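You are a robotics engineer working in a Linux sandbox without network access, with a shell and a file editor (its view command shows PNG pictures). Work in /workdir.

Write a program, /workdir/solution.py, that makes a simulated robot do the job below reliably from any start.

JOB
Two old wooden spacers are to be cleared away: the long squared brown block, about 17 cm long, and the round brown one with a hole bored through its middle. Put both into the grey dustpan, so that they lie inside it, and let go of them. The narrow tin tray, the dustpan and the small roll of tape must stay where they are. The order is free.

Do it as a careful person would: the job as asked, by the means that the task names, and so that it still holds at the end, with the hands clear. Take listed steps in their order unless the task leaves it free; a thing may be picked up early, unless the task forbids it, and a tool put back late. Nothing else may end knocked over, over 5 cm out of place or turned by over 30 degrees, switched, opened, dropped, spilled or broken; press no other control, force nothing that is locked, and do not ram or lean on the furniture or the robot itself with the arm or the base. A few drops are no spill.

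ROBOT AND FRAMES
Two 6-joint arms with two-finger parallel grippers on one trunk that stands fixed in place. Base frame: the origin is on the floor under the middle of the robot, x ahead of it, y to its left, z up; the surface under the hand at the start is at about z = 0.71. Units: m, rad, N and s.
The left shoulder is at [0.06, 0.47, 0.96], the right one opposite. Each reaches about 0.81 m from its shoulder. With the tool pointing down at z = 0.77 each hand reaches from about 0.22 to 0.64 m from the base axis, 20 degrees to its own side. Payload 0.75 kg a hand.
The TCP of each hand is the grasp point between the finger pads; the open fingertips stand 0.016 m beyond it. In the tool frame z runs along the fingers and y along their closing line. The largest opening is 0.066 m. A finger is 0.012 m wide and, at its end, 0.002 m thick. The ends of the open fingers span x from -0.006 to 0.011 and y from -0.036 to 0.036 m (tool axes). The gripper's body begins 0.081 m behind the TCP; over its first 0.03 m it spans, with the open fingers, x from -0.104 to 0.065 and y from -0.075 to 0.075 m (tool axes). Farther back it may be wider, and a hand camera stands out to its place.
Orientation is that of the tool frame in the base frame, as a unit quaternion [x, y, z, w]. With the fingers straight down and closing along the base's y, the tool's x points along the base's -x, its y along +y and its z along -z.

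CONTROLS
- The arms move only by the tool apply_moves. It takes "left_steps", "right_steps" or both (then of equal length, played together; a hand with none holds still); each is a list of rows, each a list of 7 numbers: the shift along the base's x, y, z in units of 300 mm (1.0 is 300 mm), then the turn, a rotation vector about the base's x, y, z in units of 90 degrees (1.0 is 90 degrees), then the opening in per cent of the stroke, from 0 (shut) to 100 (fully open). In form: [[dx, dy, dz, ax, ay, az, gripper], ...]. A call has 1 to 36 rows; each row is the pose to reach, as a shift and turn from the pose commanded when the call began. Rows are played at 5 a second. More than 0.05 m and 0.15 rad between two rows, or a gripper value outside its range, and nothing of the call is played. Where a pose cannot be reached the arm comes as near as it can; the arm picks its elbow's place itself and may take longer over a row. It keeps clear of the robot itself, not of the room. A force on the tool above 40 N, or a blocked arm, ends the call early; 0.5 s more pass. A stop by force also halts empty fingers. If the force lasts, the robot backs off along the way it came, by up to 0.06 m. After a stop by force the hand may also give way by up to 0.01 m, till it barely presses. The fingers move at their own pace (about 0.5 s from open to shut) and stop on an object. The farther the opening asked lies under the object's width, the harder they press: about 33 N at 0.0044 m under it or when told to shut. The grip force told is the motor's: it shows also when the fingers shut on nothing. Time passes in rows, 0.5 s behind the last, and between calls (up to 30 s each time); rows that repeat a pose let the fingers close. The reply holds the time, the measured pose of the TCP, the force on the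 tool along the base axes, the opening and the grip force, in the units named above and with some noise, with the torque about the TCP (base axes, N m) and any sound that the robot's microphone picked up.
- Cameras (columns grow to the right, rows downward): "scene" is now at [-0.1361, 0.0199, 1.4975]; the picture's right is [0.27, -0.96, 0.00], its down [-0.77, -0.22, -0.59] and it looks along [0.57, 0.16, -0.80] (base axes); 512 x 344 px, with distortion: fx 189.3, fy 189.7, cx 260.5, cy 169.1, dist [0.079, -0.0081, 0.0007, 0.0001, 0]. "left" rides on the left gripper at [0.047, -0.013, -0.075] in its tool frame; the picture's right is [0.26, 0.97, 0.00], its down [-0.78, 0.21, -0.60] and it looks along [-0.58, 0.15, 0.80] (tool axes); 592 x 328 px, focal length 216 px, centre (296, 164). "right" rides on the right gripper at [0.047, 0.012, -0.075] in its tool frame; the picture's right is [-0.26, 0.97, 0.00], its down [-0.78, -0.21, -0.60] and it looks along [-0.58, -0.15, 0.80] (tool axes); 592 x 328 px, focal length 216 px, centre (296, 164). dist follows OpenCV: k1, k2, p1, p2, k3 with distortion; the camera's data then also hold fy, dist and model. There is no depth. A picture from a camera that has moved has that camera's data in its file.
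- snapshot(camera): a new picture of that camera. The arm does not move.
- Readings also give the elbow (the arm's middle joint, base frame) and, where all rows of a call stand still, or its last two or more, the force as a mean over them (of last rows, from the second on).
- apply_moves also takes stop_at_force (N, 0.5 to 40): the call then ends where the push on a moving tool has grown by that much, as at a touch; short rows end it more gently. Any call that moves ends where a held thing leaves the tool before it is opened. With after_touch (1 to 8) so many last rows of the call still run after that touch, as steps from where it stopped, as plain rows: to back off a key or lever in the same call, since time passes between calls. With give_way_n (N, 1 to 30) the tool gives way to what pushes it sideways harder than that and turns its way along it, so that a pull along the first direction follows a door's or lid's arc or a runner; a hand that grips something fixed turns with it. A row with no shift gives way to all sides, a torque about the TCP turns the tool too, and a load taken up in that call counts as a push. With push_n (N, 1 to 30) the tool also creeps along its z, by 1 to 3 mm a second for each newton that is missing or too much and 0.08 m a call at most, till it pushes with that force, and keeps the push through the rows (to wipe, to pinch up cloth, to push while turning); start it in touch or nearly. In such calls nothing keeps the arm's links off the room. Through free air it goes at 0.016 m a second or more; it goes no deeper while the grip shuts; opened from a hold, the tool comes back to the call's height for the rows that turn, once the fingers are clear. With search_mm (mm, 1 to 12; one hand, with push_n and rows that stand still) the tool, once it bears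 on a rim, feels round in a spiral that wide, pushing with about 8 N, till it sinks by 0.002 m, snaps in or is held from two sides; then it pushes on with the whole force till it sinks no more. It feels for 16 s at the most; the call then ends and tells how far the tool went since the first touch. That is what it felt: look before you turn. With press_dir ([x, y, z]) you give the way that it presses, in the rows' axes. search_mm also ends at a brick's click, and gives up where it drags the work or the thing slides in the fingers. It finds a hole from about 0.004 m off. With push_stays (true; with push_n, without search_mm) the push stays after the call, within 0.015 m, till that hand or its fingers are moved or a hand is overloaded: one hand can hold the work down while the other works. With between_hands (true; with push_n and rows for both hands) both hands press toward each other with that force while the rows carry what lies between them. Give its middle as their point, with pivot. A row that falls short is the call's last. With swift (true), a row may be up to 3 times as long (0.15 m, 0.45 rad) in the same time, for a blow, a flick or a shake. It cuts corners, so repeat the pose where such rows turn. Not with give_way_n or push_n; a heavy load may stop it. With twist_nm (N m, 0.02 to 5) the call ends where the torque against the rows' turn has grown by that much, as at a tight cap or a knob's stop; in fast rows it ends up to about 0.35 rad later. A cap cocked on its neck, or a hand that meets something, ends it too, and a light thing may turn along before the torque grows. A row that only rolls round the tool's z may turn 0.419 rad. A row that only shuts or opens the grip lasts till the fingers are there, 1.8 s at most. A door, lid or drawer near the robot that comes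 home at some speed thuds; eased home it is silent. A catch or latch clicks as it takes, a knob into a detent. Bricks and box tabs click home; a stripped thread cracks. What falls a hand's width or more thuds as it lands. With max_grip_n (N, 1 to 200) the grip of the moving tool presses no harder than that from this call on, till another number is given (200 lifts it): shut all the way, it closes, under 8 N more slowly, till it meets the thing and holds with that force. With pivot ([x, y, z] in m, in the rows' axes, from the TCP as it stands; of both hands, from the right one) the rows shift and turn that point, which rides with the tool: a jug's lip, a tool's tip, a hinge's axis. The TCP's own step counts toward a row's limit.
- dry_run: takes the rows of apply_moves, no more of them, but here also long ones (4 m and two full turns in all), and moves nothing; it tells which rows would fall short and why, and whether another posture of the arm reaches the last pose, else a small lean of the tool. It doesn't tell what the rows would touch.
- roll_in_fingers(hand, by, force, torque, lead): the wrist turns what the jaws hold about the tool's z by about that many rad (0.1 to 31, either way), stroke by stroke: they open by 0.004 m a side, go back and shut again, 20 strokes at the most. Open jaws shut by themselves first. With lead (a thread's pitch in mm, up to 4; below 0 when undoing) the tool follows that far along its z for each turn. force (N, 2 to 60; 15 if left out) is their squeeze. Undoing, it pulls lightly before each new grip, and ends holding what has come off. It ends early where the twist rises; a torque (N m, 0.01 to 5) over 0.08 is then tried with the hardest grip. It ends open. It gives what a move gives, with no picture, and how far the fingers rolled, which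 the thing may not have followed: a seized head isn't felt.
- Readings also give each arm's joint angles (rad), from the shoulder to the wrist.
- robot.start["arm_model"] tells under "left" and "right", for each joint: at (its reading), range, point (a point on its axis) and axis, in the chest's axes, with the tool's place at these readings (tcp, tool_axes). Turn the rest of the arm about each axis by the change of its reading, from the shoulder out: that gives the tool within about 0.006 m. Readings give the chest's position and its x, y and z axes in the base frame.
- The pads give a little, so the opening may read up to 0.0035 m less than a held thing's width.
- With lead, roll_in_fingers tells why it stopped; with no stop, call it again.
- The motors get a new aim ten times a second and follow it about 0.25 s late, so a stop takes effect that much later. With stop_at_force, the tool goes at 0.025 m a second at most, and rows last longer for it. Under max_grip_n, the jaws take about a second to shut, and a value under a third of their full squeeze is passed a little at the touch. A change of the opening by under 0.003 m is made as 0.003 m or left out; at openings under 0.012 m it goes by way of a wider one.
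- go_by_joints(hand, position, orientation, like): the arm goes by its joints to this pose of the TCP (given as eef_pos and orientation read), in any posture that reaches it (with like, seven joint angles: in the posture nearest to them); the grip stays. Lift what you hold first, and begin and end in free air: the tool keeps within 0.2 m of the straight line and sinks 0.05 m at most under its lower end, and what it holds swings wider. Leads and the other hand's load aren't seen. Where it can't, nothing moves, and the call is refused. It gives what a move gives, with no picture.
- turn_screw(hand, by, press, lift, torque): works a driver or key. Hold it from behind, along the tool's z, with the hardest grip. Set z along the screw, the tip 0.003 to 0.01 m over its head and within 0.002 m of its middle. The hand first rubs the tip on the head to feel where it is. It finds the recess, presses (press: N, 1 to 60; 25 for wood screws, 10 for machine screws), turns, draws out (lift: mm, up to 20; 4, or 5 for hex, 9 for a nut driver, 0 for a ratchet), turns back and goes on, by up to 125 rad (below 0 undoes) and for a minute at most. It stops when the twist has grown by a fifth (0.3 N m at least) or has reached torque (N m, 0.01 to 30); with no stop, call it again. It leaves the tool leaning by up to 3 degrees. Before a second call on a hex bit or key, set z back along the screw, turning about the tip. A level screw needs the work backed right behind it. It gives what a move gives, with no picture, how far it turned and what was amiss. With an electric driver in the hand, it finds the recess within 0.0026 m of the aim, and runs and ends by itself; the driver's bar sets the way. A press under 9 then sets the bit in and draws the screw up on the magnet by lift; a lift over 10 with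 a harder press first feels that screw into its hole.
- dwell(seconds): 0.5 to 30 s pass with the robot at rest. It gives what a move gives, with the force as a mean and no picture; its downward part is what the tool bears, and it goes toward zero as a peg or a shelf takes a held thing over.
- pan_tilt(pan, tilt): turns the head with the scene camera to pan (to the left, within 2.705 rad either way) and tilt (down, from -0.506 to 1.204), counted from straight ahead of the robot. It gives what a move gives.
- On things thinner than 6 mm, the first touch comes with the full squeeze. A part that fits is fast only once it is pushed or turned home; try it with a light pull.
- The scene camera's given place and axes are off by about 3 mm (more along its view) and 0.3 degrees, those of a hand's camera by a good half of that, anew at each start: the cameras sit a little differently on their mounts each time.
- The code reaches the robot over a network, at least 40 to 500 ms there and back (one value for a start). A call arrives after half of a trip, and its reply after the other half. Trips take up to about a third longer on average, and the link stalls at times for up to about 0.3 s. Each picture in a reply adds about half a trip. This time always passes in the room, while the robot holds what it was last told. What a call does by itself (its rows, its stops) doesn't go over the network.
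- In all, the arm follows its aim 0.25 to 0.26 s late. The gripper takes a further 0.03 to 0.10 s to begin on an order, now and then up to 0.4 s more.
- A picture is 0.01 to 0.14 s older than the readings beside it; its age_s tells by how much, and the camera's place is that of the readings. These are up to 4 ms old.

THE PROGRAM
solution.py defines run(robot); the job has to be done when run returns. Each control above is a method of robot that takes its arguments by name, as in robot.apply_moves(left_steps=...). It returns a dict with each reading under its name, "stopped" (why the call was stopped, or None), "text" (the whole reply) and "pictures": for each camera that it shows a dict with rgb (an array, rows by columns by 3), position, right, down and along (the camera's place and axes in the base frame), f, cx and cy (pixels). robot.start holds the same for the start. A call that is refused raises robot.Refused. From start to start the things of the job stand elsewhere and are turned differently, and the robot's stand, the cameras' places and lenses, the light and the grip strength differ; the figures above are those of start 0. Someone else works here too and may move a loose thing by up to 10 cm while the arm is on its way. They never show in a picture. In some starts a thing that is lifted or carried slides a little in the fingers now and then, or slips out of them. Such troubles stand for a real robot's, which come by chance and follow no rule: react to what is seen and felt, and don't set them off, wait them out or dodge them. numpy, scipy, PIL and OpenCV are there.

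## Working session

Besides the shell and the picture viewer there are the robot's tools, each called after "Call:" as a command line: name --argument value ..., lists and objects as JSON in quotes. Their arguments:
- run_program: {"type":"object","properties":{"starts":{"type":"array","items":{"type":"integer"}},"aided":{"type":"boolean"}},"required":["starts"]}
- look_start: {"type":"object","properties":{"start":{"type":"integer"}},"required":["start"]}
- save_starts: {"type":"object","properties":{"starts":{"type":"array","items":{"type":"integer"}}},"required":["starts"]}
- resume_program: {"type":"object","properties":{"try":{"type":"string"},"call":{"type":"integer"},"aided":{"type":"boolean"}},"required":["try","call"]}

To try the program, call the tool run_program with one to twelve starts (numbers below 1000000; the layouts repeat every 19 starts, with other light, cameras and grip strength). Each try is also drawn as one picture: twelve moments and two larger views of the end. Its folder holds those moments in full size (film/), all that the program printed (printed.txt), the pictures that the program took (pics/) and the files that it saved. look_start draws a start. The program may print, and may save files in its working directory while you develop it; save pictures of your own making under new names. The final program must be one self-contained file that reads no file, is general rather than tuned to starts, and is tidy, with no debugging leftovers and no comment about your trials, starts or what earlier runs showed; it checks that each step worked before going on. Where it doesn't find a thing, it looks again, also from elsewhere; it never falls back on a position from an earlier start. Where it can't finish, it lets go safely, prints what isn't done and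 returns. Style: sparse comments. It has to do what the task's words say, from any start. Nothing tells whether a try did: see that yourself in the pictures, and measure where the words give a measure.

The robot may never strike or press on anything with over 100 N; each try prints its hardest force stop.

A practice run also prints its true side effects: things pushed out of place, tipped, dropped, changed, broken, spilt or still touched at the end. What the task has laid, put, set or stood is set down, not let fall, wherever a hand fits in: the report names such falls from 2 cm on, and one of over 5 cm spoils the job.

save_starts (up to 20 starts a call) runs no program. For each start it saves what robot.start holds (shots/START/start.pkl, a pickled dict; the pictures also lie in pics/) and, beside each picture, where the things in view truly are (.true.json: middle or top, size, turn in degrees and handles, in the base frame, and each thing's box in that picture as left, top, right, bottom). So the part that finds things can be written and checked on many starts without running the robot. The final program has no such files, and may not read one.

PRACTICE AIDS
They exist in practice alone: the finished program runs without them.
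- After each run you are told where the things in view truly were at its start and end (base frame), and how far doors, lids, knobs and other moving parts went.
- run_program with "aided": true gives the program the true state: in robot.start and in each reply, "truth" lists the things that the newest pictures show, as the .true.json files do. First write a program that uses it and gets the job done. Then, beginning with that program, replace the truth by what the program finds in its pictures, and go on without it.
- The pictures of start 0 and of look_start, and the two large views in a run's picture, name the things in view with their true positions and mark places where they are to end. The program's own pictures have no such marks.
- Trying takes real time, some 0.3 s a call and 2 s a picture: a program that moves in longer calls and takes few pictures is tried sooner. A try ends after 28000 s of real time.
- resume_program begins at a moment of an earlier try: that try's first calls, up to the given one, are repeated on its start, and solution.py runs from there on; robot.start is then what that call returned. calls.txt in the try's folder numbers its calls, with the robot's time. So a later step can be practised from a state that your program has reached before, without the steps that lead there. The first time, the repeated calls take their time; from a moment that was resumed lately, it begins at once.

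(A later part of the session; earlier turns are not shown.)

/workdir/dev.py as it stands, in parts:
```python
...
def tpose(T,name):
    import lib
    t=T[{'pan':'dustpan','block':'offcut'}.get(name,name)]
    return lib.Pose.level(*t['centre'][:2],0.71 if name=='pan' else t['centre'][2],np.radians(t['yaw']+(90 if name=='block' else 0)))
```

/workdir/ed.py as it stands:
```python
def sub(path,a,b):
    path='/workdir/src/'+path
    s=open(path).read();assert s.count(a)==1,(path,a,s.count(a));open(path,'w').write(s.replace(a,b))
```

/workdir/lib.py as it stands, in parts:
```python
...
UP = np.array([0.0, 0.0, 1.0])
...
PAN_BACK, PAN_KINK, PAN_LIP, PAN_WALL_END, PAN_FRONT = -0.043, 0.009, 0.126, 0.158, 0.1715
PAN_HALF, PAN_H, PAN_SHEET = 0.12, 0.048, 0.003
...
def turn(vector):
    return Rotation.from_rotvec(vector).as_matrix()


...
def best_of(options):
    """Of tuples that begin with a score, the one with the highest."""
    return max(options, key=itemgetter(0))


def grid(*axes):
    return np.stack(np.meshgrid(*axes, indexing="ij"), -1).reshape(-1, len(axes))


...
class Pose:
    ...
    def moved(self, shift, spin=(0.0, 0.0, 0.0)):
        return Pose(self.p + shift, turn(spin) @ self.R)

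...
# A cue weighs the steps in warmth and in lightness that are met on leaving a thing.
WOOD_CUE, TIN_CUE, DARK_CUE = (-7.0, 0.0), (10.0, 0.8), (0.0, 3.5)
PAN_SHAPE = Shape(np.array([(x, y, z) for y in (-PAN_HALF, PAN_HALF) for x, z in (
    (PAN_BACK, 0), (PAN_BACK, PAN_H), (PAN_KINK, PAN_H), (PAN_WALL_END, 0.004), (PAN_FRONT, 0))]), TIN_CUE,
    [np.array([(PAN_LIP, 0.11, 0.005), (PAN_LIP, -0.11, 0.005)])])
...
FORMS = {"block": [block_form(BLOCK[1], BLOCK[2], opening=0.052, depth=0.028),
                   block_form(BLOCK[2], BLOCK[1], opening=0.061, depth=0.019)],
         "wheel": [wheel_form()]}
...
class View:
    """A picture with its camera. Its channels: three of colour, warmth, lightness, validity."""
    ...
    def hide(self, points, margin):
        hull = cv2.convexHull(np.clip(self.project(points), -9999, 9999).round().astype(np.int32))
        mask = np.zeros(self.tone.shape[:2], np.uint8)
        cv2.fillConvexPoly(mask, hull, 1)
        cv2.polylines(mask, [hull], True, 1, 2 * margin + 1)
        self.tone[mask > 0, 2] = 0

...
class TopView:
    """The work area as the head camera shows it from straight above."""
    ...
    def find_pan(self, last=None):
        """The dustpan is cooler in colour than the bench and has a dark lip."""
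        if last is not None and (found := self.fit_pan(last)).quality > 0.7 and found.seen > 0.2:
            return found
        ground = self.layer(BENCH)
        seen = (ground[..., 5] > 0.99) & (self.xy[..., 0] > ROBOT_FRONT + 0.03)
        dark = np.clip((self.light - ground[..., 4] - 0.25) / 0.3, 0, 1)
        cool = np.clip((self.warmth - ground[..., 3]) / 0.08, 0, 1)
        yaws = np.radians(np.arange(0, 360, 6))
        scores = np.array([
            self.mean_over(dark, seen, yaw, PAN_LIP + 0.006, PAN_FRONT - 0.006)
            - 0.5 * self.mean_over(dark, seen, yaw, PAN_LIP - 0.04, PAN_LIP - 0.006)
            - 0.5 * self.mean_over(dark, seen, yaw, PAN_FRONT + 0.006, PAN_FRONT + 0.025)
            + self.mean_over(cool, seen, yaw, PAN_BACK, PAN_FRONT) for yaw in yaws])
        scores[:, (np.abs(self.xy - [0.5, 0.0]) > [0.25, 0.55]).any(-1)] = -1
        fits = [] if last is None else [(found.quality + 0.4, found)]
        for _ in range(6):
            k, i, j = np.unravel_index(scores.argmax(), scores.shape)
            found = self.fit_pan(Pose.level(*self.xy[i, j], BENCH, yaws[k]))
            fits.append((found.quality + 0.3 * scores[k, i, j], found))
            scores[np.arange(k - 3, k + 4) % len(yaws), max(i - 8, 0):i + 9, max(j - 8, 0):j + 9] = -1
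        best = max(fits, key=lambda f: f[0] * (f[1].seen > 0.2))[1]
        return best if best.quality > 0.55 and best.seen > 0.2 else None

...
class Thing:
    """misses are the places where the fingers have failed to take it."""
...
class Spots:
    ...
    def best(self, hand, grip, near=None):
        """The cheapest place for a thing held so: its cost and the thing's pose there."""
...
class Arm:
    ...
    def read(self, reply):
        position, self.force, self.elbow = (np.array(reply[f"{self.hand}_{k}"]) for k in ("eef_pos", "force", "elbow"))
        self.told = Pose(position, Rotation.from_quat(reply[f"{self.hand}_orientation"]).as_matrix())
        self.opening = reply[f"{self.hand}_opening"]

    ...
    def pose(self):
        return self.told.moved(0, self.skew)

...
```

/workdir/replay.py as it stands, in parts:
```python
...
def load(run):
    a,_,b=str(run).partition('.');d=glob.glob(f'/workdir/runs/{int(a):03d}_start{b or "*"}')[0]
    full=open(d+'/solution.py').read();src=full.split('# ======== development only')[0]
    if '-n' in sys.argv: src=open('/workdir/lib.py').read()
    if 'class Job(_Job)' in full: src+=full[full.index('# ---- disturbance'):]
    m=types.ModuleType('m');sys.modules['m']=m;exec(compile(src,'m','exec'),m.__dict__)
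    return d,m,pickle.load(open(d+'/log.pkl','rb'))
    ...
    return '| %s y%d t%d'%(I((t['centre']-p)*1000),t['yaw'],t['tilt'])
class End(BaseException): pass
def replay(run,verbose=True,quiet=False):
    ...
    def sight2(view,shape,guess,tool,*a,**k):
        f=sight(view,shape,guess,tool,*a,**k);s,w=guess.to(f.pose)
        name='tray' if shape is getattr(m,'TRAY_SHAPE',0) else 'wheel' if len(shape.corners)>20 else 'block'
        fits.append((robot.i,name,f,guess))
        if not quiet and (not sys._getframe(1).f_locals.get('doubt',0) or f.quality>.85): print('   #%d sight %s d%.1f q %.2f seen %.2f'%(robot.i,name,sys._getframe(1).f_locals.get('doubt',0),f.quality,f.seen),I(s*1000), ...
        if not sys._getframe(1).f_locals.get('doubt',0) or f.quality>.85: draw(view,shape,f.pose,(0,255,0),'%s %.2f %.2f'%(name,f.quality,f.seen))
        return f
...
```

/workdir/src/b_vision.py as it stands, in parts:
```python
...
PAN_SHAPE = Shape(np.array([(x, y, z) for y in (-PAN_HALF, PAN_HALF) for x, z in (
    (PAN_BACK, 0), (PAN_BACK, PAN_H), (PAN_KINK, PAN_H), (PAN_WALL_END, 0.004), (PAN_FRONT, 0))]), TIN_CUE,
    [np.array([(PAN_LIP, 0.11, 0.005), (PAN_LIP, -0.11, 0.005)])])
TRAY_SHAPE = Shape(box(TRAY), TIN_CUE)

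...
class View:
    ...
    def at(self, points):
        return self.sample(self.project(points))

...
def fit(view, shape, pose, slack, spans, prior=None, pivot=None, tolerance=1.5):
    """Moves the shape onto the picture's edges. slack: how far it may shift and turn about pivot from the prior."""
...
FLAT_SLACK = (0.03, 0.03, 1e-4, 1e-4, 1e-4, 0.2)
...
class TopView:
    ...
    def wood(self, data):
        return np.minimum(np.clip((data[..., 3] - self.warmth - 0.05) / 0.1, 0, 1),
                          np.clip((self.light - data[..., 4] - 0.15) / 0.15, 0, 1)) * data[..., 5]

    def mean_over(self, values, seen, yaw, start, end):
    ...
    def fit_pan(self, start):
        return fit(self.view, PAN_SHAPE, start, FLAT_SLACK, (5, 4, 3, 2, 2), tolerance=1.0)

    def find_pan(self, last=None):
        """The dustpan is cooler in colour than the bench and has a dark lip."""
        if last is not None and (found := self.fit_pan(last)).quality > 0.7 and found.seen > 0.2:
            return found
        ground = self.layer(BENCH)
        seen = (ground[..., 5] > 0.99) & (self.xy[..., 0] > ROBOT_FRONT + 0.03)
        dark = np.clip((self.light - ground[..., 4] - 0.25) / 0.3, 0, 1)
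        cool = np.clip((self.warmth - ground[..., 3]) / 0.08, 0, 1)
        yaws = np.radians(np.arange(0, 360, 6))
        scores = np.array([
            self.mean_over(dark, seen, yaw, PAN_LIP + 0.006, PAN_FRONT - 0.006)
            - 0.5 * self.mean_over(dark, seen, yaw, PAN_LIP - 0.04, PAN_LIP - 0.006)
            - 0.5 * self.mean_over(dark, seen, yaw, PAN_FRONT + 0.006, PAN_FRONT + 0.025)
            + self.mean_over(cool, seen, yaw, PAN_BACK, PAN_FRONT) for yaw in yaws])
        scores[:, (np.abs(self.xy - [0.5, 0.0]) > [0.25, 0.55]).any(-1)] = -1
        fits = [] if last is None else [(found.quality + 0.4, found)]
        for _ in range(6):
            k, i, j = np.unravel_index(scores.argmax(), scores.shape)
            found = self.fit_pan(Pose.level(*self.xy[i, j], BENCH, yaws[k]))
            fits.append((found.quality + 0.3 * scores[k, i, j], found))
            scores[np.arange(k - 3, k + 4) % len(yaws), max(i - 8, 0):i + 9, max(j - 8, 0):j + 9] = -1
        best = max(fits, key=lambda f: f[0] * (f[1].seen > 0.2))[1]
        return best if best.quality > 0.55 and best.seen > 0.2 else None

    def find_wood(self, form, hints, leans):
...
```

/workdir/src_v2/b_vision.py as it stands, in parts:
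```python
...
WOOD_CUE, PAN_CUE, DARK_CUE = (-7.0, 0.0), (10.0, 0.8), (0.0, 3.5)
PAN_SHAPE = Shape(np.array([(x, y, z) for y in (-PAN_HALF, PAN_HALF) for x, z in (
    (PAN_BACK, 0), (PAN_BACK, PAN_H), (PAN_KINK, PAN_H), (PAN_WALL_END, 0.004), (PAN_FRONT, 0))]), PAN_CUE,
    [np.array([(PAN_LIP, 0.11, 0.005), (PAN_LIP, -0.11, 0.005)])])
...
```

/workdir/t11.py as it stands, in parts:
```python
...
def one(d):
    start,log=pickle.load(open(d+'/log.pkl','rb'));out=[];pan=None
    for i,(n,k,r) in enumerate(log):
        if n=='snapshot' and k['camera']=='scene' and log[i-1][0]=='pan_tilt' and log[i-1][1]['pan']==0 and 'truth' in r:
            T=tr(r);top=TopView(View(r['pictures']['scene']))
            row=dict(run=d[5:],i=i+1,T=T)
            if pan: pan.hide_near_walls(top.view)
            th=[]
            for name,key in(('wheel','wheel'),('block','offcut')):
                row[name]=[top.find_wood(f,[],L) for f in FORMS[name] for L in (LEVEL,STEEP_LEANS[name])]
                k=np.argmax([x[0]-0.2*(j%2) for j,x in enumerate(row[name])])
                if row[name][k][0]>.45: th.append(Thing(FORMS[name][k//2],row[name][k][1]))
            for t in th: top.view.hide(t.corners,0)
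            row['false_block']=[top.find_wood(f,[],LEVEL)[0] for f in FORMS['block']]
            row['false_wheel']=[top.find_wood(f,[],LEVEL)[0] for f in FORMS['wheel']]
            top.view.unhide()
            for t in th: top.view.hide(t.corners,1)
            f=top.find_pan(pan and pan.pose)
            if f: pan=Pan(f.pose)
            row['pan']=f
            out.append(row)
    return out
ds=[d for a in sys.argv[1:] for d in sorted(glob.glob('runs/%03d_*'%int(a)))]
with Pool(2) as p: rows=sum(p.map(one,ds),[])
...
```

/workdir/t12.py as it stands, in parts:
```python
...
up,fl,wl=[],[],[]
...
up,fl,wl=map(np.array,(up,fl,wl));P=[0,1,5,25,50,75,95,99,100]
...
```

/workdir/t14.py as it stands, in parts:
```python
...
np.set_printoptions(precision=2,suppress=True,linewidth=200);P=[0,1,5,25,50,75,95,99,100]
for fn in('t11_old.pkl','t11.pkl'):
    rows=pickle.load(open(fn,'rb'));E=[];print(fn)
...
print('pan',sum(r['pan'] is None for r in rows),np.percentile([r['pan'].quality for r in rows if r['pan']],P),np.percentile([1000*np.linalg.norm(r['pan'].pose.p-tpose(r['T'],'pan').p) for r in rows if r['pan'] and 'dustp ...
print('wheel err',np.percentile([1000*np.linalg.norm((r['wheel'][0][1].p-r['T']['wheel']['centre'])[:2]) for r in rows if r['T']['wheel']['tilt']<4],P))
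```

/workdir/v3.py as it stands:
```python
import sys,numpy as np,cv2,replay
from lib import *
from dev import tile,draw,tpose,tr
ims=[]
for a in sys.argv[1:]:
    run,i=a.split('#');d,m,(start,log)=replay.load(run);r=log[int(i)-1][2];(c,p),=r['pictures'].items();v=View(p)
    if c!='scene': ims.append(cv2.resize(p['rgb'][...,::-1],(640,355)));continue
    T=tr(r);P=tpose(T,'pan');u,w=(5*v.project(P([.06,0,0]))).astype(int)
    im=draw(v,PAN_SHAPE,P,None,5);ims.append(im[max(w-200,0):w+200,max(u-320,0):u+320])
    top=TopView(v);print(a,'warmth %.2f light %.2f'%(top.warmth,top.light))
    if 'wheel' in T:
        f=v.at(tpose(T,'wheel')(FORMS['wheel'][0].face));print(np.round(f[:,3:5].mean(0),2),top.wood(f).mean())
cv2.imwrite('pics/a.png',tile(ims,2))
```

View /workdir/pics/a.png

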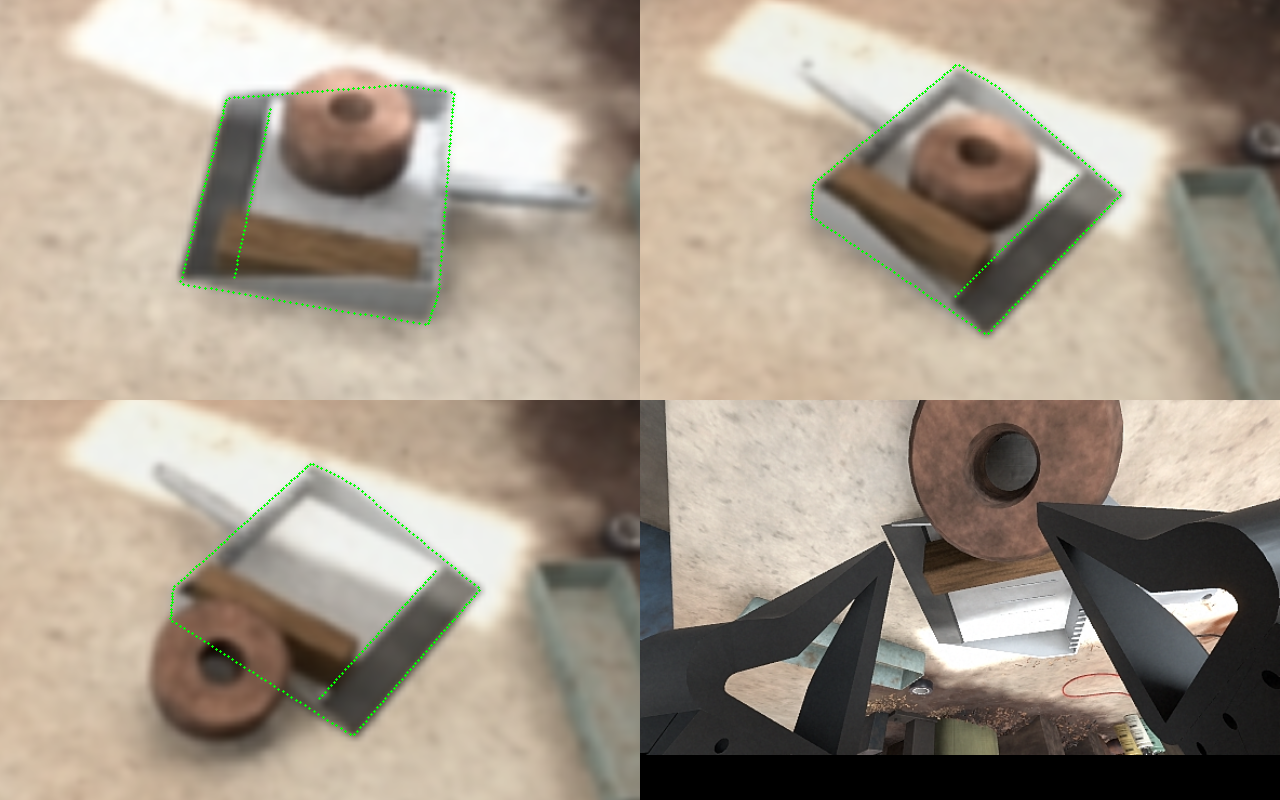

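```bash
cd /workdir && cat > e1.py <<'EOF'
from ed import sub
sub('b_vision.py','''        return np.minimum(np.clip((data[..., 3] - self.warmth - 0.05) / 0.1, 0, 1),
                          np.clip((self.light - data[..., 4] - 0.15) / 0.15, 0, 1)) * data[..., 5]
''','''        warmer, darker = data[..., 3] - self.warmth, self.light - data[..., 4]
        return np.clip(np.minimum((warmer - 0.05) / 0.1, (warmer + darker - 0.25) / 0.15), 0, 1) * data[..., 5]

    def cool(self, data):
        return np.clip((self.warmth - data[..., 3]) / 0.08, 0, 1) * data[..., 5]
''')
sub('b_vision.py','''        return fit(self.view, PAN_SHAPE, start, FLAT_SLACK, (5, 4, 3, 2, 2), tolerance=1.0)
''','''        found = fit(self.view, PAN_SHAPE, start, FLAT_SLACK, (5, 4, 3, 2, 2), tolerance=1.0)
        floor = self.view.at(found.pose(PAN_FLOOR))
        found.quality *= min(1, self.cool(floor).sum() / (0.7 * floor[:, 5].sum() + 1)) * (found.seen > 0.2)
        return found
''')
sub('b_vision.py','''(found := self.fit_pan(last)).quality > 0.7 and found.seen > 0.2:''','''(found := self.fit_pan(last)).quality > 0.7:''')
sub('b_vision.py','''        cool = np.clip((self.warmth - ground[..., 3]) / 0.08, 0, 1)
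''','''        cool = self.cool(ground)
''')
sub('b_vision.py','''        best = max(fits, key=lambda f: f[0] * (f[1].seen > 0.2))[1]
        return best if best.quality > 0.55 and best.seen > 0.2 else None
''','''        _, best = best_of(fits)
        return best if best.quality > 0.5 else None
''')
sub('b_vision.py','''TRAY_SHAPE = Shape''','''PAN_FLOOR = grid(np.linspace(PAN_BACK + 0.01, PAN_FRONT - 0.01, 12), np.linspace(-0.11, 0.11, 12), [PAN_SHEET])
TRAY_SHAPE = Shape''')
EOF
python e1.py && sh build.sh && python - <<'EOF'
s=open('/workdir/t11.py').read()
s=s.replace("            row['pan']=f\n","""            row['pan']=f
            if 'dustpan' in T:
                row['pan0']=top.find_pan();P=tpose(T,'pan');fl=top.view.at(P(PAN_FLOOR));row['share']=top.cool(fl).sum()/(fl[:,5].sum()+1)
""").replace("if pan: pan.hide","if pan: pan.hide")
open('/workdir/t11.py','w').write(s)
s=open('/workdir/t14.py').read()
s=s.replace("if r['T']['wheel']['tilt']<4]","if 'wheel' in r['T'] and r['T']['wheel']['tilt']<4]").replace("for fn in('t11_old.pkl','t11.pkl')","for fn in('t11.pkl',)")
s+='''
R=[r for r in rows if 'pan0' in r];print('share',np.percentile([r['share'] for r in R],P))
for r in R:
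    for k in('pan','pan0'):
        f=r[k]
        if f is None or np.linalg.norm(f.pose.p-tpose(r['T'],'pan').p)>.015 or f.quality<.62: print(r['run'],r['i'],k,f and (np.round(f.quality,2),np.round(1000*(f.pose.p-tpose(r['T'],'pan').p))),'share %.2f'%r['share'])
'''
open('/workdir/t14.py','w').write(s)
EOF
OMP_NUM_THREADS=1 OPENBLAS_NUM_THREADS=1 timeout 570 python t11.py 14 15 21 23 && python t12.py | tail -22; python t14.py
```

```text
251
023_start13 132 wheel odd 24 0.761 [0.79 0.65]
023_start13 145 wheel odd 24 0.761 [0.79 0.62]
023_start13 158 wheel odd 24 0.761 [0.79 0.63]
023_start14 26 block odd 85 0.733 [0.82 0.76 0.94 0.77]
023_start14 45 block odd 85 0.732 [0.66 0.76 0.92 0.77]
023_start14 63 block odd 85 0.732 [0.62 0.83 0.89 0.72]
023_start15 25 block odd 90 0.753 [0.83 0.87 0.85 0.78]
023_start7 27 block odd 0 0.775 [0.98 0.72 0.78 0.93]
023_start8 26 block odd 15 0.76 [0.89 0.85 0.83 0.82]
023_start9 27 block odd 70 0.75 [0.93 0.78 0.95 0.9 ]
023_start9 35 block odd 70 0.75 [0.94 0.8  0.91 0.86]
023_start9 133 wheel odd 21 0.76 [0.87 0.82]
upright 192 score [0.46 0.61 0.7  0.84 0.92 0.98 1.   1.   1.  ] 
 flat-up [-0.68 -0.67 -0.62 -0.3  -0.15 -0.02  0.12  0.17  0.2 ] 
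 lean-up [-0.3  -0.3  -0.22 -0.11 -0.05  0.01  0.19  0.28  0.38] 
 flatlean-up [-0.58 -0.55 -0.49 -0.33 -0.18 -0.03  0.12  0.17  0.23]
flat 51 score [0.56 0.59 0.75 0.85 0.89 0.96 1.   1.   1.  ] 
 flat-up [-0.21 -0.15 -0.09 -0.03  0.03  0.23  0.49  0.53  0.55] 
 uplean-flat [-0.46 -0.46 -0.41 -0.18 -0.1  -0.04  0.02  0.06  0.07] 
 flatlean-flat [-0.24 -0.21 -0.16 -0.11 -0.07 -0.    0.04  0.16  0.26]
wheel 245 score [0.45 0.45 0.73 0.97 0.99 1.   1.   1.   1.  ] 
 lean-level [-0.48 -0.42 -0.38 -0.31 -0.26 -0.22 -0.18 -0.02 -0.02]
t11.pkl
  014_start35 4 0 0.71 [-11.  13.  -1.] [0.71 0.94 0.89 0.6 ]
  023_start13 232 0 0.46 [ 2.  2. -2.] [0.46 0.52 0.56 0.61]
  023_start13 269 0 0.49 [ 1.  1. -2.] [0.49 0.87 0.61 0.72]
[ 0.18  0.29  1.49  3.39  5.71  7.36 11.02 13.06 16.68]
false block [0.16 0.18 0.26 0.33 0.36 0.41 0.46 0.52 0.6 ] false wheel [0.07 0.1  0.15 0.2  0.24 0.27 0.33 0.37 0.38]
pan 3 [0.55 0.57 0.62 0.8  0.92 0.95 0.99 1.   1.  ] [  0.72   1.13   1.8    3.37   5.83   7.59   9.31  10.95 148.57]
wheel err [ 0.16  0.51  1.56  4.12  6.38  7.98 11.45 13.2  13.24]
share [0.   0.49 0.88 0.94 0.98 0.99 0.99 0.99 0.99]
014_start26 70 pan0 None share 0.94
014_start34 39 pan (np.float64(0.6), array([-2.,  2.,  0.])) share 0.99
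014_start34 39 pan0 (np.float64(0.6), array([-2.,  2.,  0.])) share 0.99
014_start34 69 pan (np.float64(0.61), array([-2.,  2.,  0.])) share 0.99
014_start34 69 pan0 (np.float64(0.61), array([-2.,  2.,  0.])) share 0.99
014_start9 105 pan0 (np.float64(0.56), array([57., 77., -0.])) share 0.97
015_start102 71 pan0 None share 0.92
015_start103 4 pan None share 0.31
015_start103 4 pan0 None share 0.31
015_start103 37 pan None share 0.38
015_start103 37 pan0 None share 0.38
015_start103 69 pan None share 0.00
015_start103 69 pan0 None share 0.00
015_start106 36 pan (np.float64(0.58), array([-3., -2.,  0.])) share 0.96
015_start106 36 pan0 (np.float64(0.58), array([-3., -2.,  0.])) share 0.96
015_start106 48 pan (np.float64(0.57), array([-3., -2.,  0.])) share 0.95
015_start106 48 pan0 (np.float64(0.57), array([-3., -2.,  0.])) share 0.95
015_start106 77 pan (np.float64(0.55), array([-2., -3.,  0.])) share 0.96
015_start106 77 pan0 (np.float64(0.55), array([-2., -3.,  0.])) share 0.96
015_start106 111 pan (np.float64(0.62), array([-3., -3.,  0.])) share 0.88
015_start106 111 pan0 (np.float64(0.62), array([-3., -3.,  0.])) share 0.88
015_start108 87 pan (np.float64(0.57), array([-6.,  2., -0.])) share 0.99
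015_start108 87 pan0 (np.float64(0.57), array([-6.,  2., -0.])) share 0.99
015_start108 104 pan (np.float64(0.58), array([-6.,  2., -0.])) share 0.99
015_start108 104 pan0 (np.float64(0.58), array([-6.,  2., -0.])) share 0.99
015_start108 122 pan (np.float64(0.57), array([-6.,  2., -0.])) share 0.99
015_start108 122 pan0 (np.float64(0.57), array([-6.,  2., -0.])) share 0.99
015_start108 155 pan (np.float64(0.56), array([-6.,  2., -0.])) share 0.99
015_start108 155 pan0 (np.float64(0.56), array([-6.,  2., -0.])) share 0.99
015_start108 187 pan (np.float64(0.6), array([-6.,  2., -0.])) share 0.97
015_start108 187 pan0 (np.float64(0.6), array([-6.,  2., -0.])) share 0.97
021_start121 82 pan0 None share 0.91
023_start13 67 pan (np.float64(0.62), array([-3., -1., -0.])) share 0.99
023_start13 67 pan0 (np.float64(0.62), array([-3., -1., -0.])) share 0.99
023_start13 99 pan (np.float64(0.61), array([-2., -1., -0.])) share 0.99
023_start13 99 pan0 (np.float64(0.61), array([-2., -1., -0.])) share 0.99
023_start13 191 pan (np.float64(0.74), array([ -54., -135.,    0.])) share 0.97
023_start13 191 pan0 (np.float64(0.74), array([ -54., -135.,    0.])) share 0.97
023_start13 232 pan (np.float64(0.74), array([ -51., -139.,    0.])) share 0.97
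023_start14 26 pan0 None share 0.99
023_start14 45 pan0 None share 0.99
023_start7 124 pan0 None share 0.91
023_start8 83 pan0 None share 0.73
```

```bash
cd /workdir && cat > t16.py <<'EOF'
"""caches survey pictures with hidden things and the pan search's candidates"""
import pickle,numpy as np,lib
from lib import *
from dev import tpose
from multiprocessing import Pool
rows=[r for r in pickle.load(open('t11.pkl','rb')) if 'dustpan' in r['T']]
def one(run):
    _,log=pickle.load(open('runs/'+run+'/log.pkl','rb'));out=[]
    for r in [r for r in rows if r['run']==run][:6]:
        p=log[r['i']-1][2]['pictures']['scene'];top=TopView(View(p));hide=[]
        for name in('wheel','block'):
            k=np.argmax([x[0]-0.2*(j%2) for j,x in enumerate(r[name])]);hide.append(Thing(FORMS[name][k//2],r[name][k][1]).corners);top.view.hide(hide[-1],1)
        c=[];fp=top.fit_pan
        top.fit_pan=lambda s:(c.append(s),fp(s))[1]
        top.find_pan()
        out.append(dict(id='%s#%d'%(run,r['i']),pic=p,hide=hide,starts=c,true=tpose(r['T'],'pan')))
    return out
with Pool(2) as p: D=sum(p.map(one,sorted({r['run'] for r in rows})),[])
pickle.dump(D,open('t16.pkl','wb'));print(len(D))
EOF
cat > t17.py <<'EOF'
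import pickle,sys,numpy as np,lib
from lib import *
from multiprocessing import Pool
np.set_printoptions(precision=2,suppress=True,linewidth=200);P=[0,1,5,25,50,75,95,99,100]
D=pickle.load(open('t16.pkl','rb'))
CUES=[(10,.8),(10,1.4),(7,1.4),(7,2.0),(14,1.4)]
def one(d):
    v=View(d['pic'])
    for h in d['hide']: v.hide(h,1)
    out=[]
    for cue in CUES:
        sh=replace(PAN_SHAPE,cue=cue);F=lambda s:fit(v,sh,s,FLAT_SLACK,(5,4,3,2,2),tolerance=1.0)
        t=F(d['true']);fs=[F(s) for s in d['starts']]
        fs=[f.quality for f in fs if f.seen>.2 and np.abs(f.pose(sh.corners)-t.pose(sh.corners)).max()>.02]
        out.append((t.quality,max(fs+[0]),1000*np.linalg.norm(t.pose.p-d['true'].p)))
    return out
with Pool(2) as p: A=np.array(p.map(one,D))
for k,c in enumerate(CUES): print(c,'true',np.percentile(A[:,k,0],P),'\n   false',np.percentile(A[:,k,1],P),'\n   margin',np.percentile(A[:,k,0]-A[:,k,1],P),'err',np.percentile(A[:,k,2],[50,95,100]))
for j in np.argsort(A[:,0,0]-A[:,0,1])[:12]: print(D[j]['id'],A[j,:,:2].tolist() and A[j,:,:2].round(2).tolist())
EOF
export OMP_NUM_THREADS=1 OPENBLAS_NUM_THREADS=1; python t16.py && python t17.py
```

```text
217
(10, 0.8) true [0.42 0.46 0.64 0.83 0.92 0.95 0.99 1.   1.  ] 
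   false [0.24 0.25 0.3  0.42 0.5  0.59 0.7  0.77 0.87] 
   margin [-0.15 -0.12  0.12  0.28  0.36  0.47  0.59  0.67  0.71] err [ 6.33  9.61 38.94]
(10, 1.4) true [0.56 0.58 0.69 0.87 0.92 0.95 0.99 1.   1.  ] 
   false [0.23 0.26 0.32 0.44 0.52 0.61 0.71 0.76 0.87] 
   margin [-0.02  0.02  0.15  0.28  0.36  0.47  0.58  0.64  0.69] err [ 6.05  9.19 11.02]
(7, 1.4) true [0.6  0.61 0.69 0.87 0.92 0.95 0.99 1.   1.  ] 
   false [0.24 0.25 0.3  0.42 0.52 0.6  0.73 0.79 0.86] 
   margin [0.04 0.08 0.15 0.29 0.38 0.48 0.61 0.64 0.71] err [ 6.04  9.18 11.03]
(7, 2.0) true [0.65 0.67 0.76 0.89 0.93 0.95 0.99 1.   1.  ] 
   false [0.24 0.29 0.35 0.45 0.53 0.62 0.72 0.79 0.86] 
   margin [0.03 0.06 0.16 0.3  0.37 0.47 0.57 0.63 0.66] err [ 5.9   9.18 11.01]
(14, 1.4) true [0.56 0.59 0.69 0.85 0.93 0.95 0.99 1.   1.  ] 
   false [0.26 0.27 0.33 0.45 0.52 0.61 0.72 0.79 0.87] 
   margin [-0.04  0.02  0.14  0.28  0.37  0.46  0.57  0.64  0.68] err [ 6.05  9.3  12.41]
015_start106#48 [[0.42, 0.57], [0.56, 0.38], [0.61, 0.4], [0.67, 0.42], [0.58, 0.42]]
015_start106#77 [[0.42, 0.57], [0.56, 0.41], [0.6, 0.4], [0.67, 0.41], [0.56, 0.42]]
015_start106#36 [[0.44, 0.58], [0.57, 0.39], [0.6, 0.41], [0.66, 0.4], [0.57, 0.4]]
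015_start106#111 [[0.61, 0.65], [0.62, 0.64], [0.68, 0.6], [0.77, 0.6], [0.62, 0.66]]
023_start12#45 [[0.69, 0.68], [0.7, 0.68], [0.71, 0.64], [0.71, 0.64], [0.7, 0.68]]
023_start12#130 [[0.64, 0.61], [0.64, 0.63], [0.64, 0.6], [0.65, 0.6], [0.64, 0.67]]
023_start12#26 [[0.67, 0.63], [0.68, 0.64], [0.69, 0.62], [0.69, 0.66], [0.68, 0.62]]
023_start12#98 [[0.69, 0.64], [0.69, 0.63], [0.7, 0.64], [0.7, 0.63], [0.69, 0.65]]
023_start12#65 [[0.69, 0.59], [0.69, 0.6], [0.69, 0.59], [0.68, 0.61], [0.7, 0.6]]
023_start12#4 [[0.75, 0.65], [0.78, 0.65], [0.77, 0.64], [0.75, 0.64], [0.75, 0.65]]
014_start52#104 [[0.98, 0.87], [1.0, 0.87], [1.0, 0.86], [1.0, 0.86], [1.0, 0.87]]
021_start114#89 [[0.9, 0.78], [0.94, 0.76], [0.91, 0.74], [0.91, 0.73], [0.91, 0.8]]
```

```bash
cd /workdir && cat > e1.py <<'EOF'
from ed import sub
sub('b_vision.py','''        floor = self.view.at(found.pose(PAN_FLOOR))
        found.quality *= min(1, self.cool(floor).sum() / (0.7 * floor[:, 5].sum() + 1)) * (found.seen > 0.2)
        return found
''','''        return replace(found, quality=found.quality * (found.seen > 0.2))
''')
sub('b_vision.py','''PAN_FLOOR = grid(np.linspace(PAN_BACK + 0.01, PAN_FRONT - 0.01, 12), np.linspace(-0.11, 0.11, 12), [PAN_SHEET])
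''','')
sub('b_vision.py','''
    def cool(self, data):
        return np.clip((self.warmth - data[..., 3]) / 0.08, 0, 1) * data[..., 5]
''','')
sub('b_vision.py','''        cool = self.cool(ground)
''','''        cool = np.clip((self.warmth - ground[..., 3]) / 0.08, 0, 1)
''')
sub('b_vision.py','WOOD_CUE, TIN_CUE, DARK_CUE = (-7.0, 0.0), (10.0, 0.8), (0.0, 3.5)','WOOD_CUE, PAN_CUE, TIN_CUE, DARK_CUE = (-7.0, 0.0), (7.0, 2.0), (10.0, 0.8), (0.0, 3.5)')
sub('b_vision.py','(PAN_FRONT, 0))]), TIN_CUE,','(PAN_FRONT, 0))]), PAN_CUE,')
sub('b_vision.py','best.quality > 0.5 else','best.quality > 0.55 else')
sub('b_vision.py','found.quality + 0.4, found','found.quality + 0.5, found')
EOF
python e1.py && sh build.sh && cat > t18.py <<'EOF'
import pickle,sys,numpy as np,lib
from lib import *
from multiprocessing import Pool
np.set_printoptions(precision=2,suppress=True,linewidth=200);P=[0,1,5,25,50,75,95,99,100]
D=pickle.load(open('t16.pkl','rb'))
def one(d):
    top=TopView(View(d['pic']))
    for h in d['hide']: top.view.hide(h,1)
    rng=np.random.default_rng(len(d['id'])+int(d['true'].p[0]*1e4));out=[]
    for kind,last in (('none',None),('near',d['true'].moved(np.r_[rng.normal(0,.008,2),0],UP*rng.normal(0,.03))),('far',d['true'].moved(turn(UP*rng.uniform(0,7))[0]*rng.uniform(.03,.1)))):
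        f=top.find_pan(last)
        out.append((f.quality,1000*np.abs(f.pose(PAN_SHAPE.corners)-d['true'](PAN_SHAPE.corners)).max()) if f else (0,999))
    return out
with Pool(2) as p: A=np.array(p.map(one,D))
for k,c in enumerate(('none','near','far')):
    print(c,'q',np.percentile(A[:,k,0],P),'err',np.percentile(A[:,k,1],P),'bad',(A[:,k,1]>20).sum(),[D[j]['id']+' %.2f %d'%tuple(A[j,k]) for j in np.flatnonzero(A[:,k,1]>20)][:12])
EOF
export OMP_NUM_THREADS=1 OPENBLAS_NUM_THREADS=1; python t18.py; python v3.py 23.12#4 15.103#4 15.106#48 14.26#70
```

```text
none q [0.   0.   0.67 0.88 0.92 0.95 0.99 1.   1.  ] err [  0.84   1.84   2.29   3.8    5.8    7.95  11.06 999.   999.  ] bad 9 ['014_start26#70 0.00 999', '014_start9#105 0.82 194', '015_start102#71 0.00 999', '015_start103#69 0.00 999', '021_start121#82 0.00 999', '023_start14#26 0.00 999', '023_start14#45 0.00 999', '023_start7#124 0.00 999', '023_start8#83 0.00 999']
near q [0.65 0.67 0.76 0.89 0.93 0.95 0.99 1.   1.  ] err [ 0.85  1.82  2.32  3.75  5.62  7.88 10.02 11.02 11.85] bad 0 []
far q [0.   0.   0.69 0.88 0.92 0.95 0.99 1.   1.  ] err [  0.84   1.84   2.28   3.79   6.03   8.07  12.27 999.   999.  ] bad 7 ['014_start26#70 0.00 999', '014_start9#105 0.82 194', '015_start102#71 0.00 999', '015_start103#69 0.00 999', '021_start121#82 0.00 999', '023_start7#124 0.00 999', '023_start8#83 0.00 999']
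23.12#4 warmth 0.13 light 5.40
[0.4 4.9] 1.0
15.103#4 warmth 0.07 light 5.56
[0.5 5.1] 1.0
15.106#48 warmth 0.24 light 5.43
[0.5 4.9] 1.0
14.26#70 warmth 0.14 light 5.44
[0.4 4.9] 1.0
```

View /workdir/pics/a.png

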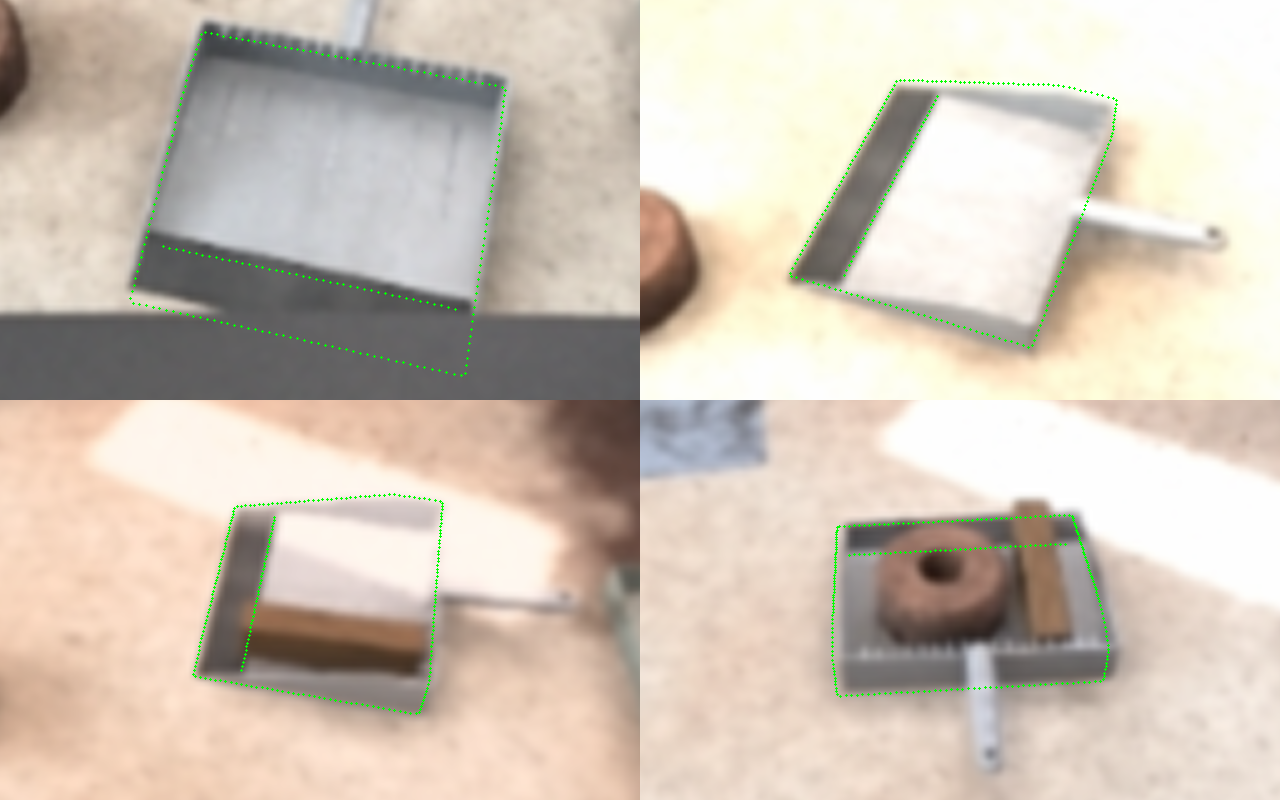

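```bash
cd /workdir && sed -i 's/f.quality>.85/f.quality>QMIN/g; s/^class End(BaseException)/import os;QMIN=float(os.environ.get("Q",.85))\nclass End(BaseException)/' replay.py && Q=0 OMP_NUM_THREADS=1 python replay.py 23.13 2>&1 | grep -E "#123|#126" | cut -c1-160;  Q=0.5 OMP_NUM_THREADS=1 python replay.py 23.9 2>&1 | awk '/MESS u0.46/{p=1} p' | cut -c1-160 | head -120
```

```text
   #123 sight wheel d0.0 q 0.61 seen 0.66 -10,1,3 rot -1,-1,0 rel 23,23,-110
   #123 sight wheel d1.0 q 0.28 seen 0.60 9,9,-5 rot 1,-1,0 rel 11,36,-77
   #123 sight wheel d1.5 q 0.61 seen 0.66 -10,1,3 rot -1,-1,0 rel 23,23,-110
   #123 sight wheel d2.5 q 0.28 seen 0.60 9,9,-5 rot 1,-1,0 rel 11,36,-77
   #123 sight wheel d1.5 q 0.49 seen 0.63 -1,7,-3 rot -1,0,0 rel 20,31,-101
   #123 sight wheel d2.5 q 0.26 seen 0.46 17,14,-5 rot 0,-1,0 rel 8,44,-62
   #123 sight wheel d1.5 q 0.39 seen 0.58 -4,8,-6 rot -1,-2,0 rel 18,32,-103
   #123 sight wheel d2.5 q 0.24 seen 0.48 14,16,-2 rot 1,0,0 rel 5,46,-60
   #123 sight wheel d1.5 q 0.36 seen 0.63 -5,3,-9 rot 0,-1,0 rel 16,27,-107
   #123 sight wheel d2.5 q 0.16 seen 0.54 27,-3,2 rot 0,1,0 rel 18,27,-56
   #123 sight wheel d1.5 q 0.51 seen 0.67 0,-5,-14 rot 0,-4,0 rel 21,18,-112
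   #123 sight wheel d2.5 q 0.34 seen 0.57 12,-9,0 rot 0,0,0 rel 3,20,-57
   #123 sight wheel d1.5 q 0.64 seen 0.67 3,-7,-13 rot -1,0,0 rel 25,17,-111
   #123 sight wheel d2.5 q 0.37 seen 0.52 6,-8,0 rot 0,0,0 rel -3,21,-58
   #123 sight wheel d1.5 q 0.67 seen 0.63 4,0,-2 rot 1,-2,0 rel 25,24,-99
   #123 sight wheel d2.5 q 0.35 seen 0.56 3,-11,0 rot -1,0,0 rel -6,19,-58
   #126 sight wheel d0.0 q 0.51 seen 0.50 2,-3,-3 rot -2,-1,0 rel 30,26,-58
MESS u0.46 block [0.488, -0.161, 0.75] -147.0 tilt 70 pan [-113.0, -88.0]
dropped
   #27 scene wheel 336,272,743 3 t0 q0.99 w0.043
   #27 scene block 496,-165,738 87 t0 q0.93 w0.035
   #27 scene block 466,-155,776 62 t29 q0.78 w0.035
   #27 scene block 503,-168,730 88 t0 q0.95 w0.050
   #27 scene block 471,-157,769 59 t29 q0.90 w0.050
   #27 scene pan 491,-13 52 q0.96 s0.90
   PLAN block r c=10.6 tilt 30 off [-0.012  0.   ] lean 8 reach 0.475>0.550 bend 0.7>0.4 roll -1.7>-0.3 at [ 0.045 -0.074]
   #30 sight block d0.0 q 0.42 seen 0.75 -12,18,9 rot 3,0,5 rel -8,74,-80
   #30 sight block d1.0 q 0.62 seen 0.75 25,-21,-2 rot -1,0,0 rel -5,43,-51
   #30 sight block d2.5 q 0.62 seen 0.75 25,-21,-2 rot -1,0,0 rel -5,43,-51
   #30 sight block d1.5 q 0.85 seen 0.65 12,-52,8 rot -3,-1,5 rel -3,9,-58
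   #30 sight block d1.5 q 0.64 seen 0.88 11,25,15 rot 1,0,-5 rel -4,86,-51
   #30 sight block d1.0 q 0.92 seen 0.75 -9,8,18 rot 8,0,4 rel 0,62,-78
   #30 sight block d2.0 q 0.69 seen 0.58 16,-12,1 rot 1,-1,1 rel -8,51,-55
   #30 sight block d2.5 q 0.92 seen 0.75 -9,8,18 rot 8,0,4 rel 0,62,-78
   #30 sight block d3.5 q 0.69 seen 0.58 16,-12,1 rot 1,-1,1 rel -8,51,-55
   #30 sight block d2.5 q 0.89 seen 0.64 9,4,-2 rot -1,-1,5 rel 0,63,-75
   #30 sight block d3.5 q 0.63 seen 0.51 27,-21,-1 rot 0,-1,6 rel -15,47,-34
   #30 sight block d3.5 q 0.59 seen 0.70 27,-2,-1 rot 1,-1,-4 rel -15,66,-35
the block lies on its other side
   #35 scene wheel 336,272,743 4 t0 q0.99 w0.043
   #35 scene block 503,-168,730 87 t0 q1.11 w0.050
   #35 scene block 471,-156,769 60 t28 q1.06 w0.050
   #35 scene pan 491,-14 52 q0.96 s0.89
   PLAN block r c=11.5 tilt 30 off [-0.024  0.   ] lean 12 reach 0.475>0.556 bend 0.7>0.5 roll -1.7>-0.1 at [ 0.045 -0.069]
   #38 sight block d1.0 q 0.51 seen 0.99 -12,24,10 rot 3,2,5 rel -16,94,-73
   #38 sight block d2.0 q 0.61 seen 0.94 29,-7,-7 rot 0,-2,2 rel -8,71,-50
   #38 sight block d2.5 q 0.51 seen 0.99 -12,24,10 rot 3,2,5 rel -16,94,-73
   #38 sight block d3.5 q 0.61 seen 0.94 29,-7,-7 rot 0,-2,2 rel -8,71,-50
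   #38 sight block d2.5 q 0.87 seen 0.74 14,-53,7 rot -3,-1,5 rel -8,21,-53
   #38 sight block d3.5 q 0.51 seen 0.95 40,-5,-9 rot 0,1,8 rel -15,78,-30
   #38 sight block d2.5 q 0.69 seen 0.91 13,25,15 rot 2,1,-3 rel -9,99,-46
   #38 sight block d0.0 q 0.88 seen 0.84 -9,8,20 rot 9,0,5 rel -6,76,-71
   #38 sight block d1.0 q 0.66 seen 0.75 19,-7,-3 rot 1,-2,1 rel -11,69,-53
   #38 sight block d1.5 q 0.88 seen 0.84 -9,8,20 rot 9,0,5 rel -6,76,-71
   #38 sight block d2.5 q 0.66 seen 0.75 19,-7,-3 rot 1,-2,1 rel -11,69,-53
   #38 sight block d1.5 q 0.87 seen 0.87 10,8,-1 rot -2,-2,5 rel -6,80,-69
   #38 sight block d2.5 q 0.61 seen 0.61 31,-21,-6 rot -1,-2,6 rel -18,60,-33
   #38 sight block d1.5 q 0.65 seen 0.81 3,22,19 rot 7,0,-2 rel -13,95,-48
   #38 sight block d2.5 q 0.64 seen 0.74 29,0,0 rot 1,-1,-4 rel -20,82,-28
   #38 sight tray d0.0 q 0.04 seen 0.35 20,1,0 rot 0,0,2 rel 20,1,0
   #41 sight block d0.0 q 0.83 seen 0.75 1,-5,0 rot -2,-1,-1 rel 5,50,-30
the block has slipped out
   #54 scene wheel 336,272,743 3 t0 q1.00 w0.043
   #54 scene block 483,-161,738 95 t0 q0.80 w0.035
   #54 scene block 453,-168,776 120 t28 q0.85 w0.035
   #54 scene block 490,-165,730 95 t0 q0.85 w0.050
   #54 scene block 460,-172,769 119 t27 q0.89 w0.050
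   #54 scene pan 490,-13 52 q0.97 s0.91
   PLAN block r c=10.5 tilt 30 off [-0.012  0.   ] lean 8 reach 0.478>0.549 bend 0.8>0.4 roll -1.8>-0.3 at [ 0.045 -0.074]
   #57 sight block d0.0 q 1.00 seen 0.57 14,-48,17 rot -1,-2,-3 rel 9,10,-72
   #57 sight block d1.0 q 0.62 seen 0.76 43,-11,-20 rot 0,-2,-3 rel 6,55,-69
   #57 sight block d1.5 q 1.00 seen 0.57 14,-48,17 rot -1,-2,-3 rel 9,10,-72
   #57 sight block d1.5 q 0.69 seen 0.87 29,-12,-2 rot -2,-1,-3 rel 6,51,-68
   #57 sight block d1.0 q 1.00 seen 0.75 11,9,-1 rot 1,0,-3 rel 12,65,-98
   #57 sight block d2.5 q 1.00 seen 0.75 11,9,-1 rot 1,0,-3 rel 12,65,-98
   #57 sight block d2.5 q 0.54 seen 0.75 27,11,-15 rot -4,-1,-1 rel 10,71,-89
   #57 sight block d2.5 q 0.65 seen 0.93 29,10,-3 rot 0,0,-3 rel 11,71,-77
the block lies on its other side
   #62 scene wheel 336,272,743 2 t0 q0.99 w0.043
   #62 scene block 490,-165,730 95 t0 q1.07 w0.050
   #62 scene block 460,-172,769 119 t27 q1.07 w0.050
   #62 scene pan 490,-13 52 q0.97 s0.91
   PLAN block r c=11.2 tilt 30 off [-0.024  0.   ] lean 12 reach 0.480>0.555 bend 0.8>0.5 roll -1.8>-0.1 at [ 0.045 -0.069]
   #65 sight block d1.0 q 0.76 seen 0.76 14,-13,17 rot 1,-1,-3 rel 2,56,-65
   #65 sight block d2.5 q 0.76 seen 0.76 14,-13,17 rot 1,-1,-3 rel 2,56,-65
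   #65 sight block d2.5 q 0.71 seen 0.91 31,-17,-1 rot -1,1,-3 rel 1,58,-61
   #65 sight block d0.0 q 1.00 seen 0.82 11,9,-1 rot 2,0,-3 rel 6,77,-90
   #65 sight block d1.5 q 1.00 seen 0.82 11,9,-1 rot 2,0,-3 rel 6,77,-90
   #65 sight block d1.5 q 0.74 seen 0.80 29,4,-17 rot -5,-2,-2 rel 6,77,-84
   #65 sight block d1.5 q 0.62 seen 1.00 30,11,-4 rot 2,2,-2 rel 6,84,-71
   #65 sight tray d0.0 q 0.13 seen 0.65 8,8,0 rot 0,0,2 rel 8,8,0
   #68 sight block d0.0 q 1.00 seen 0.77 -1,-1,0 rot 0,0,0 rel -2,42,-44
   #75 sight block d0.0 q 0.87 seen 0.51 0,1,-1 rot 0,0,0 rel -14,1,22
   #77 sight block d0.0 q 1.00 seen 0.51 1,0,2 rot 0,2,0 rel -14,1,23
   #79 scene pan 490,-12 52 q0.90 s0.73
   #79 aim -7,-6,0
   #94 scene wheel 336,272,743 4 t0 q0.99 w0.043
   #94 scene block 585,-11,730 52 t0 q1.04 w0.050
   #94 scene pan 488,-14 52 q0.93 s0.58
   PLAN wheel l c=1.4 tilt 12 off [0.003 0.04 ] lean 4 reach 0.375>0.532 bend 0.7>0.9 roll 1.8>-0.9 at [0.051 0.036]
   #97 sight wheel d0.0 q 0.92 seen 0.62 0,10,0 rot 0,1,0 rel -47,15,-112
   #97 sight wheel d1.5 q 0.92 seen 0.62 0,10,0 rot 0,1,0 rel -47,15,-112
   #97 sight wheel d1.5 q 0.61 seen 0.53 17,27,0 rot 2,1,0 rel -40,26,-98
   #97 sight wheel d1.5 q 0.67 seen 0.54 8,18,-7 rot -3,-5,0 rel -48,18,-104
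   #97 sight wheel d1.5 q 0.69 seen 0.53 11,19,-11 rot 3,1,0 rel -45,18,-109
   #100 sight wheel d0.0 q 0.90 seen 0.54 1,-1,0 rot 0,1,0 rel -37,10,-56
   #108 sight wheel d0.0 q 0.95 seen 0.35 3,1,20 rot -1,1,0 rel 9,-39,39
MESS u0.45 wheel [0.359, 0.179, 0.74] -140.0 tilt 0 pan [73.0, 220.0]
dropped
   #116 scene wheel 354,173,743 -3 t0 q0.99 w0.043
   #116 scene wheel 338,163,770 -1 t30 q0.64 w0.043
   #116 scene block 585,-11,730 52 t0 q1.03 w0.050
   #116 scene pan 488,-14 51 q0.98 s0.51
   PLAN wheel l c=1.4 tilt 12 off [0.003 0.04 ] lean 4 reach 0.426>0.532 bend 0.7>0.9 roll 1.2>-0.9 at [0.051 0.036]
   #119 sight wheel d0.0 q 0.91 seen 0.61 2,11,-1 rot 1,1,0 rel -40,-2,-110
   #119 sight wheel d1.0 q 0.54 seen 0.42 19,34,2 rot 1,0,0 rel -48,13,-67
   #119 sight wheel d1.5 q 0.91 seen 0.61 2,11,-1 rot 1,1,0 rel -40,-2,-110
   #119 sight wheel d2.5 q 0.54 seen 0.42 19,34,2 rot 1,0,0 rel -48,13,-67
   #119 sight wheel d1.5 q 0.54 seen 0.53 13,29,-1 rot 1,1,0 rel -39,13,-94
   #119 sight wheel d2.5 q 0.55 seen 0.23 -27,33,1 rot 0,0,0 rel -104,8,-52
   #119 sight wheel d1.5 q 0.54 seen 0.54 8,17,-7 rot 1,-5,0 rel -43,1,-101
   #122 sight wheel d0.0 q 0.93 seen 0.53 1,0,0 rot 0,0,0 rel -42,-4,-58
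the wheel has slipped out
   #133 scene wheel 430,141,743 0 t0 q0.87 w0.043
   #133 scene wheel 411,137,770 1 t32 q0.82 w0.043
   #133 scene block 587,-14,730 52 t0 q1.03 w0.050
   #133 scene pan 491,-21 53 q0.99 s0.33
   PLAN wheel l c=1.7 tilt 12 off [0.003 0.04 ] lean 4 reach 0.445>0.538 bend 0.8>0.9 roll -1.5>-0.8 at [0.051 0.036]
   #136 sight wheel d0.0 q 0.37 seen 0.72 -4,28,3 rot 0,2,0 rel 27,5,-110
   #136 sight wheel d1.5 q 0.98 seen 0.67 3,17,2 rot -4,-7,0 rel 24,-9,-97
   #136 sight wheel d2.5 q 0.51 seen 0.48 20,-3,2 rot 0,3,0 rel 10,-37,-56
   #136 sight wheel d1.5 q 0.92 seen 0.65 5,18,2 rot -4,5,0 rel 25,-9,-97
   #136 sight wheel d1.5 q 0.60 seen 0.70 2,16,-8 rot 0,0,0 rel 22,-10,-106
   #139 sight wheel d0.0 q 1.00 seen 0.52 1,-4,-2 rot -1,-1,0 rel 25,-55,-47
   #149 sight wheel d0.0 q 1.00 seen 0.18 0,2,-3 rot 1,-1,0 rel 7,-38,16
   #151 sight wheel d0.0 q 1.00 seen 0.23 0,0,1 rot 1,-1,0 rel 7,-38,17
   #153 scene pan 492,-22 53 q0.96 s0.46
```

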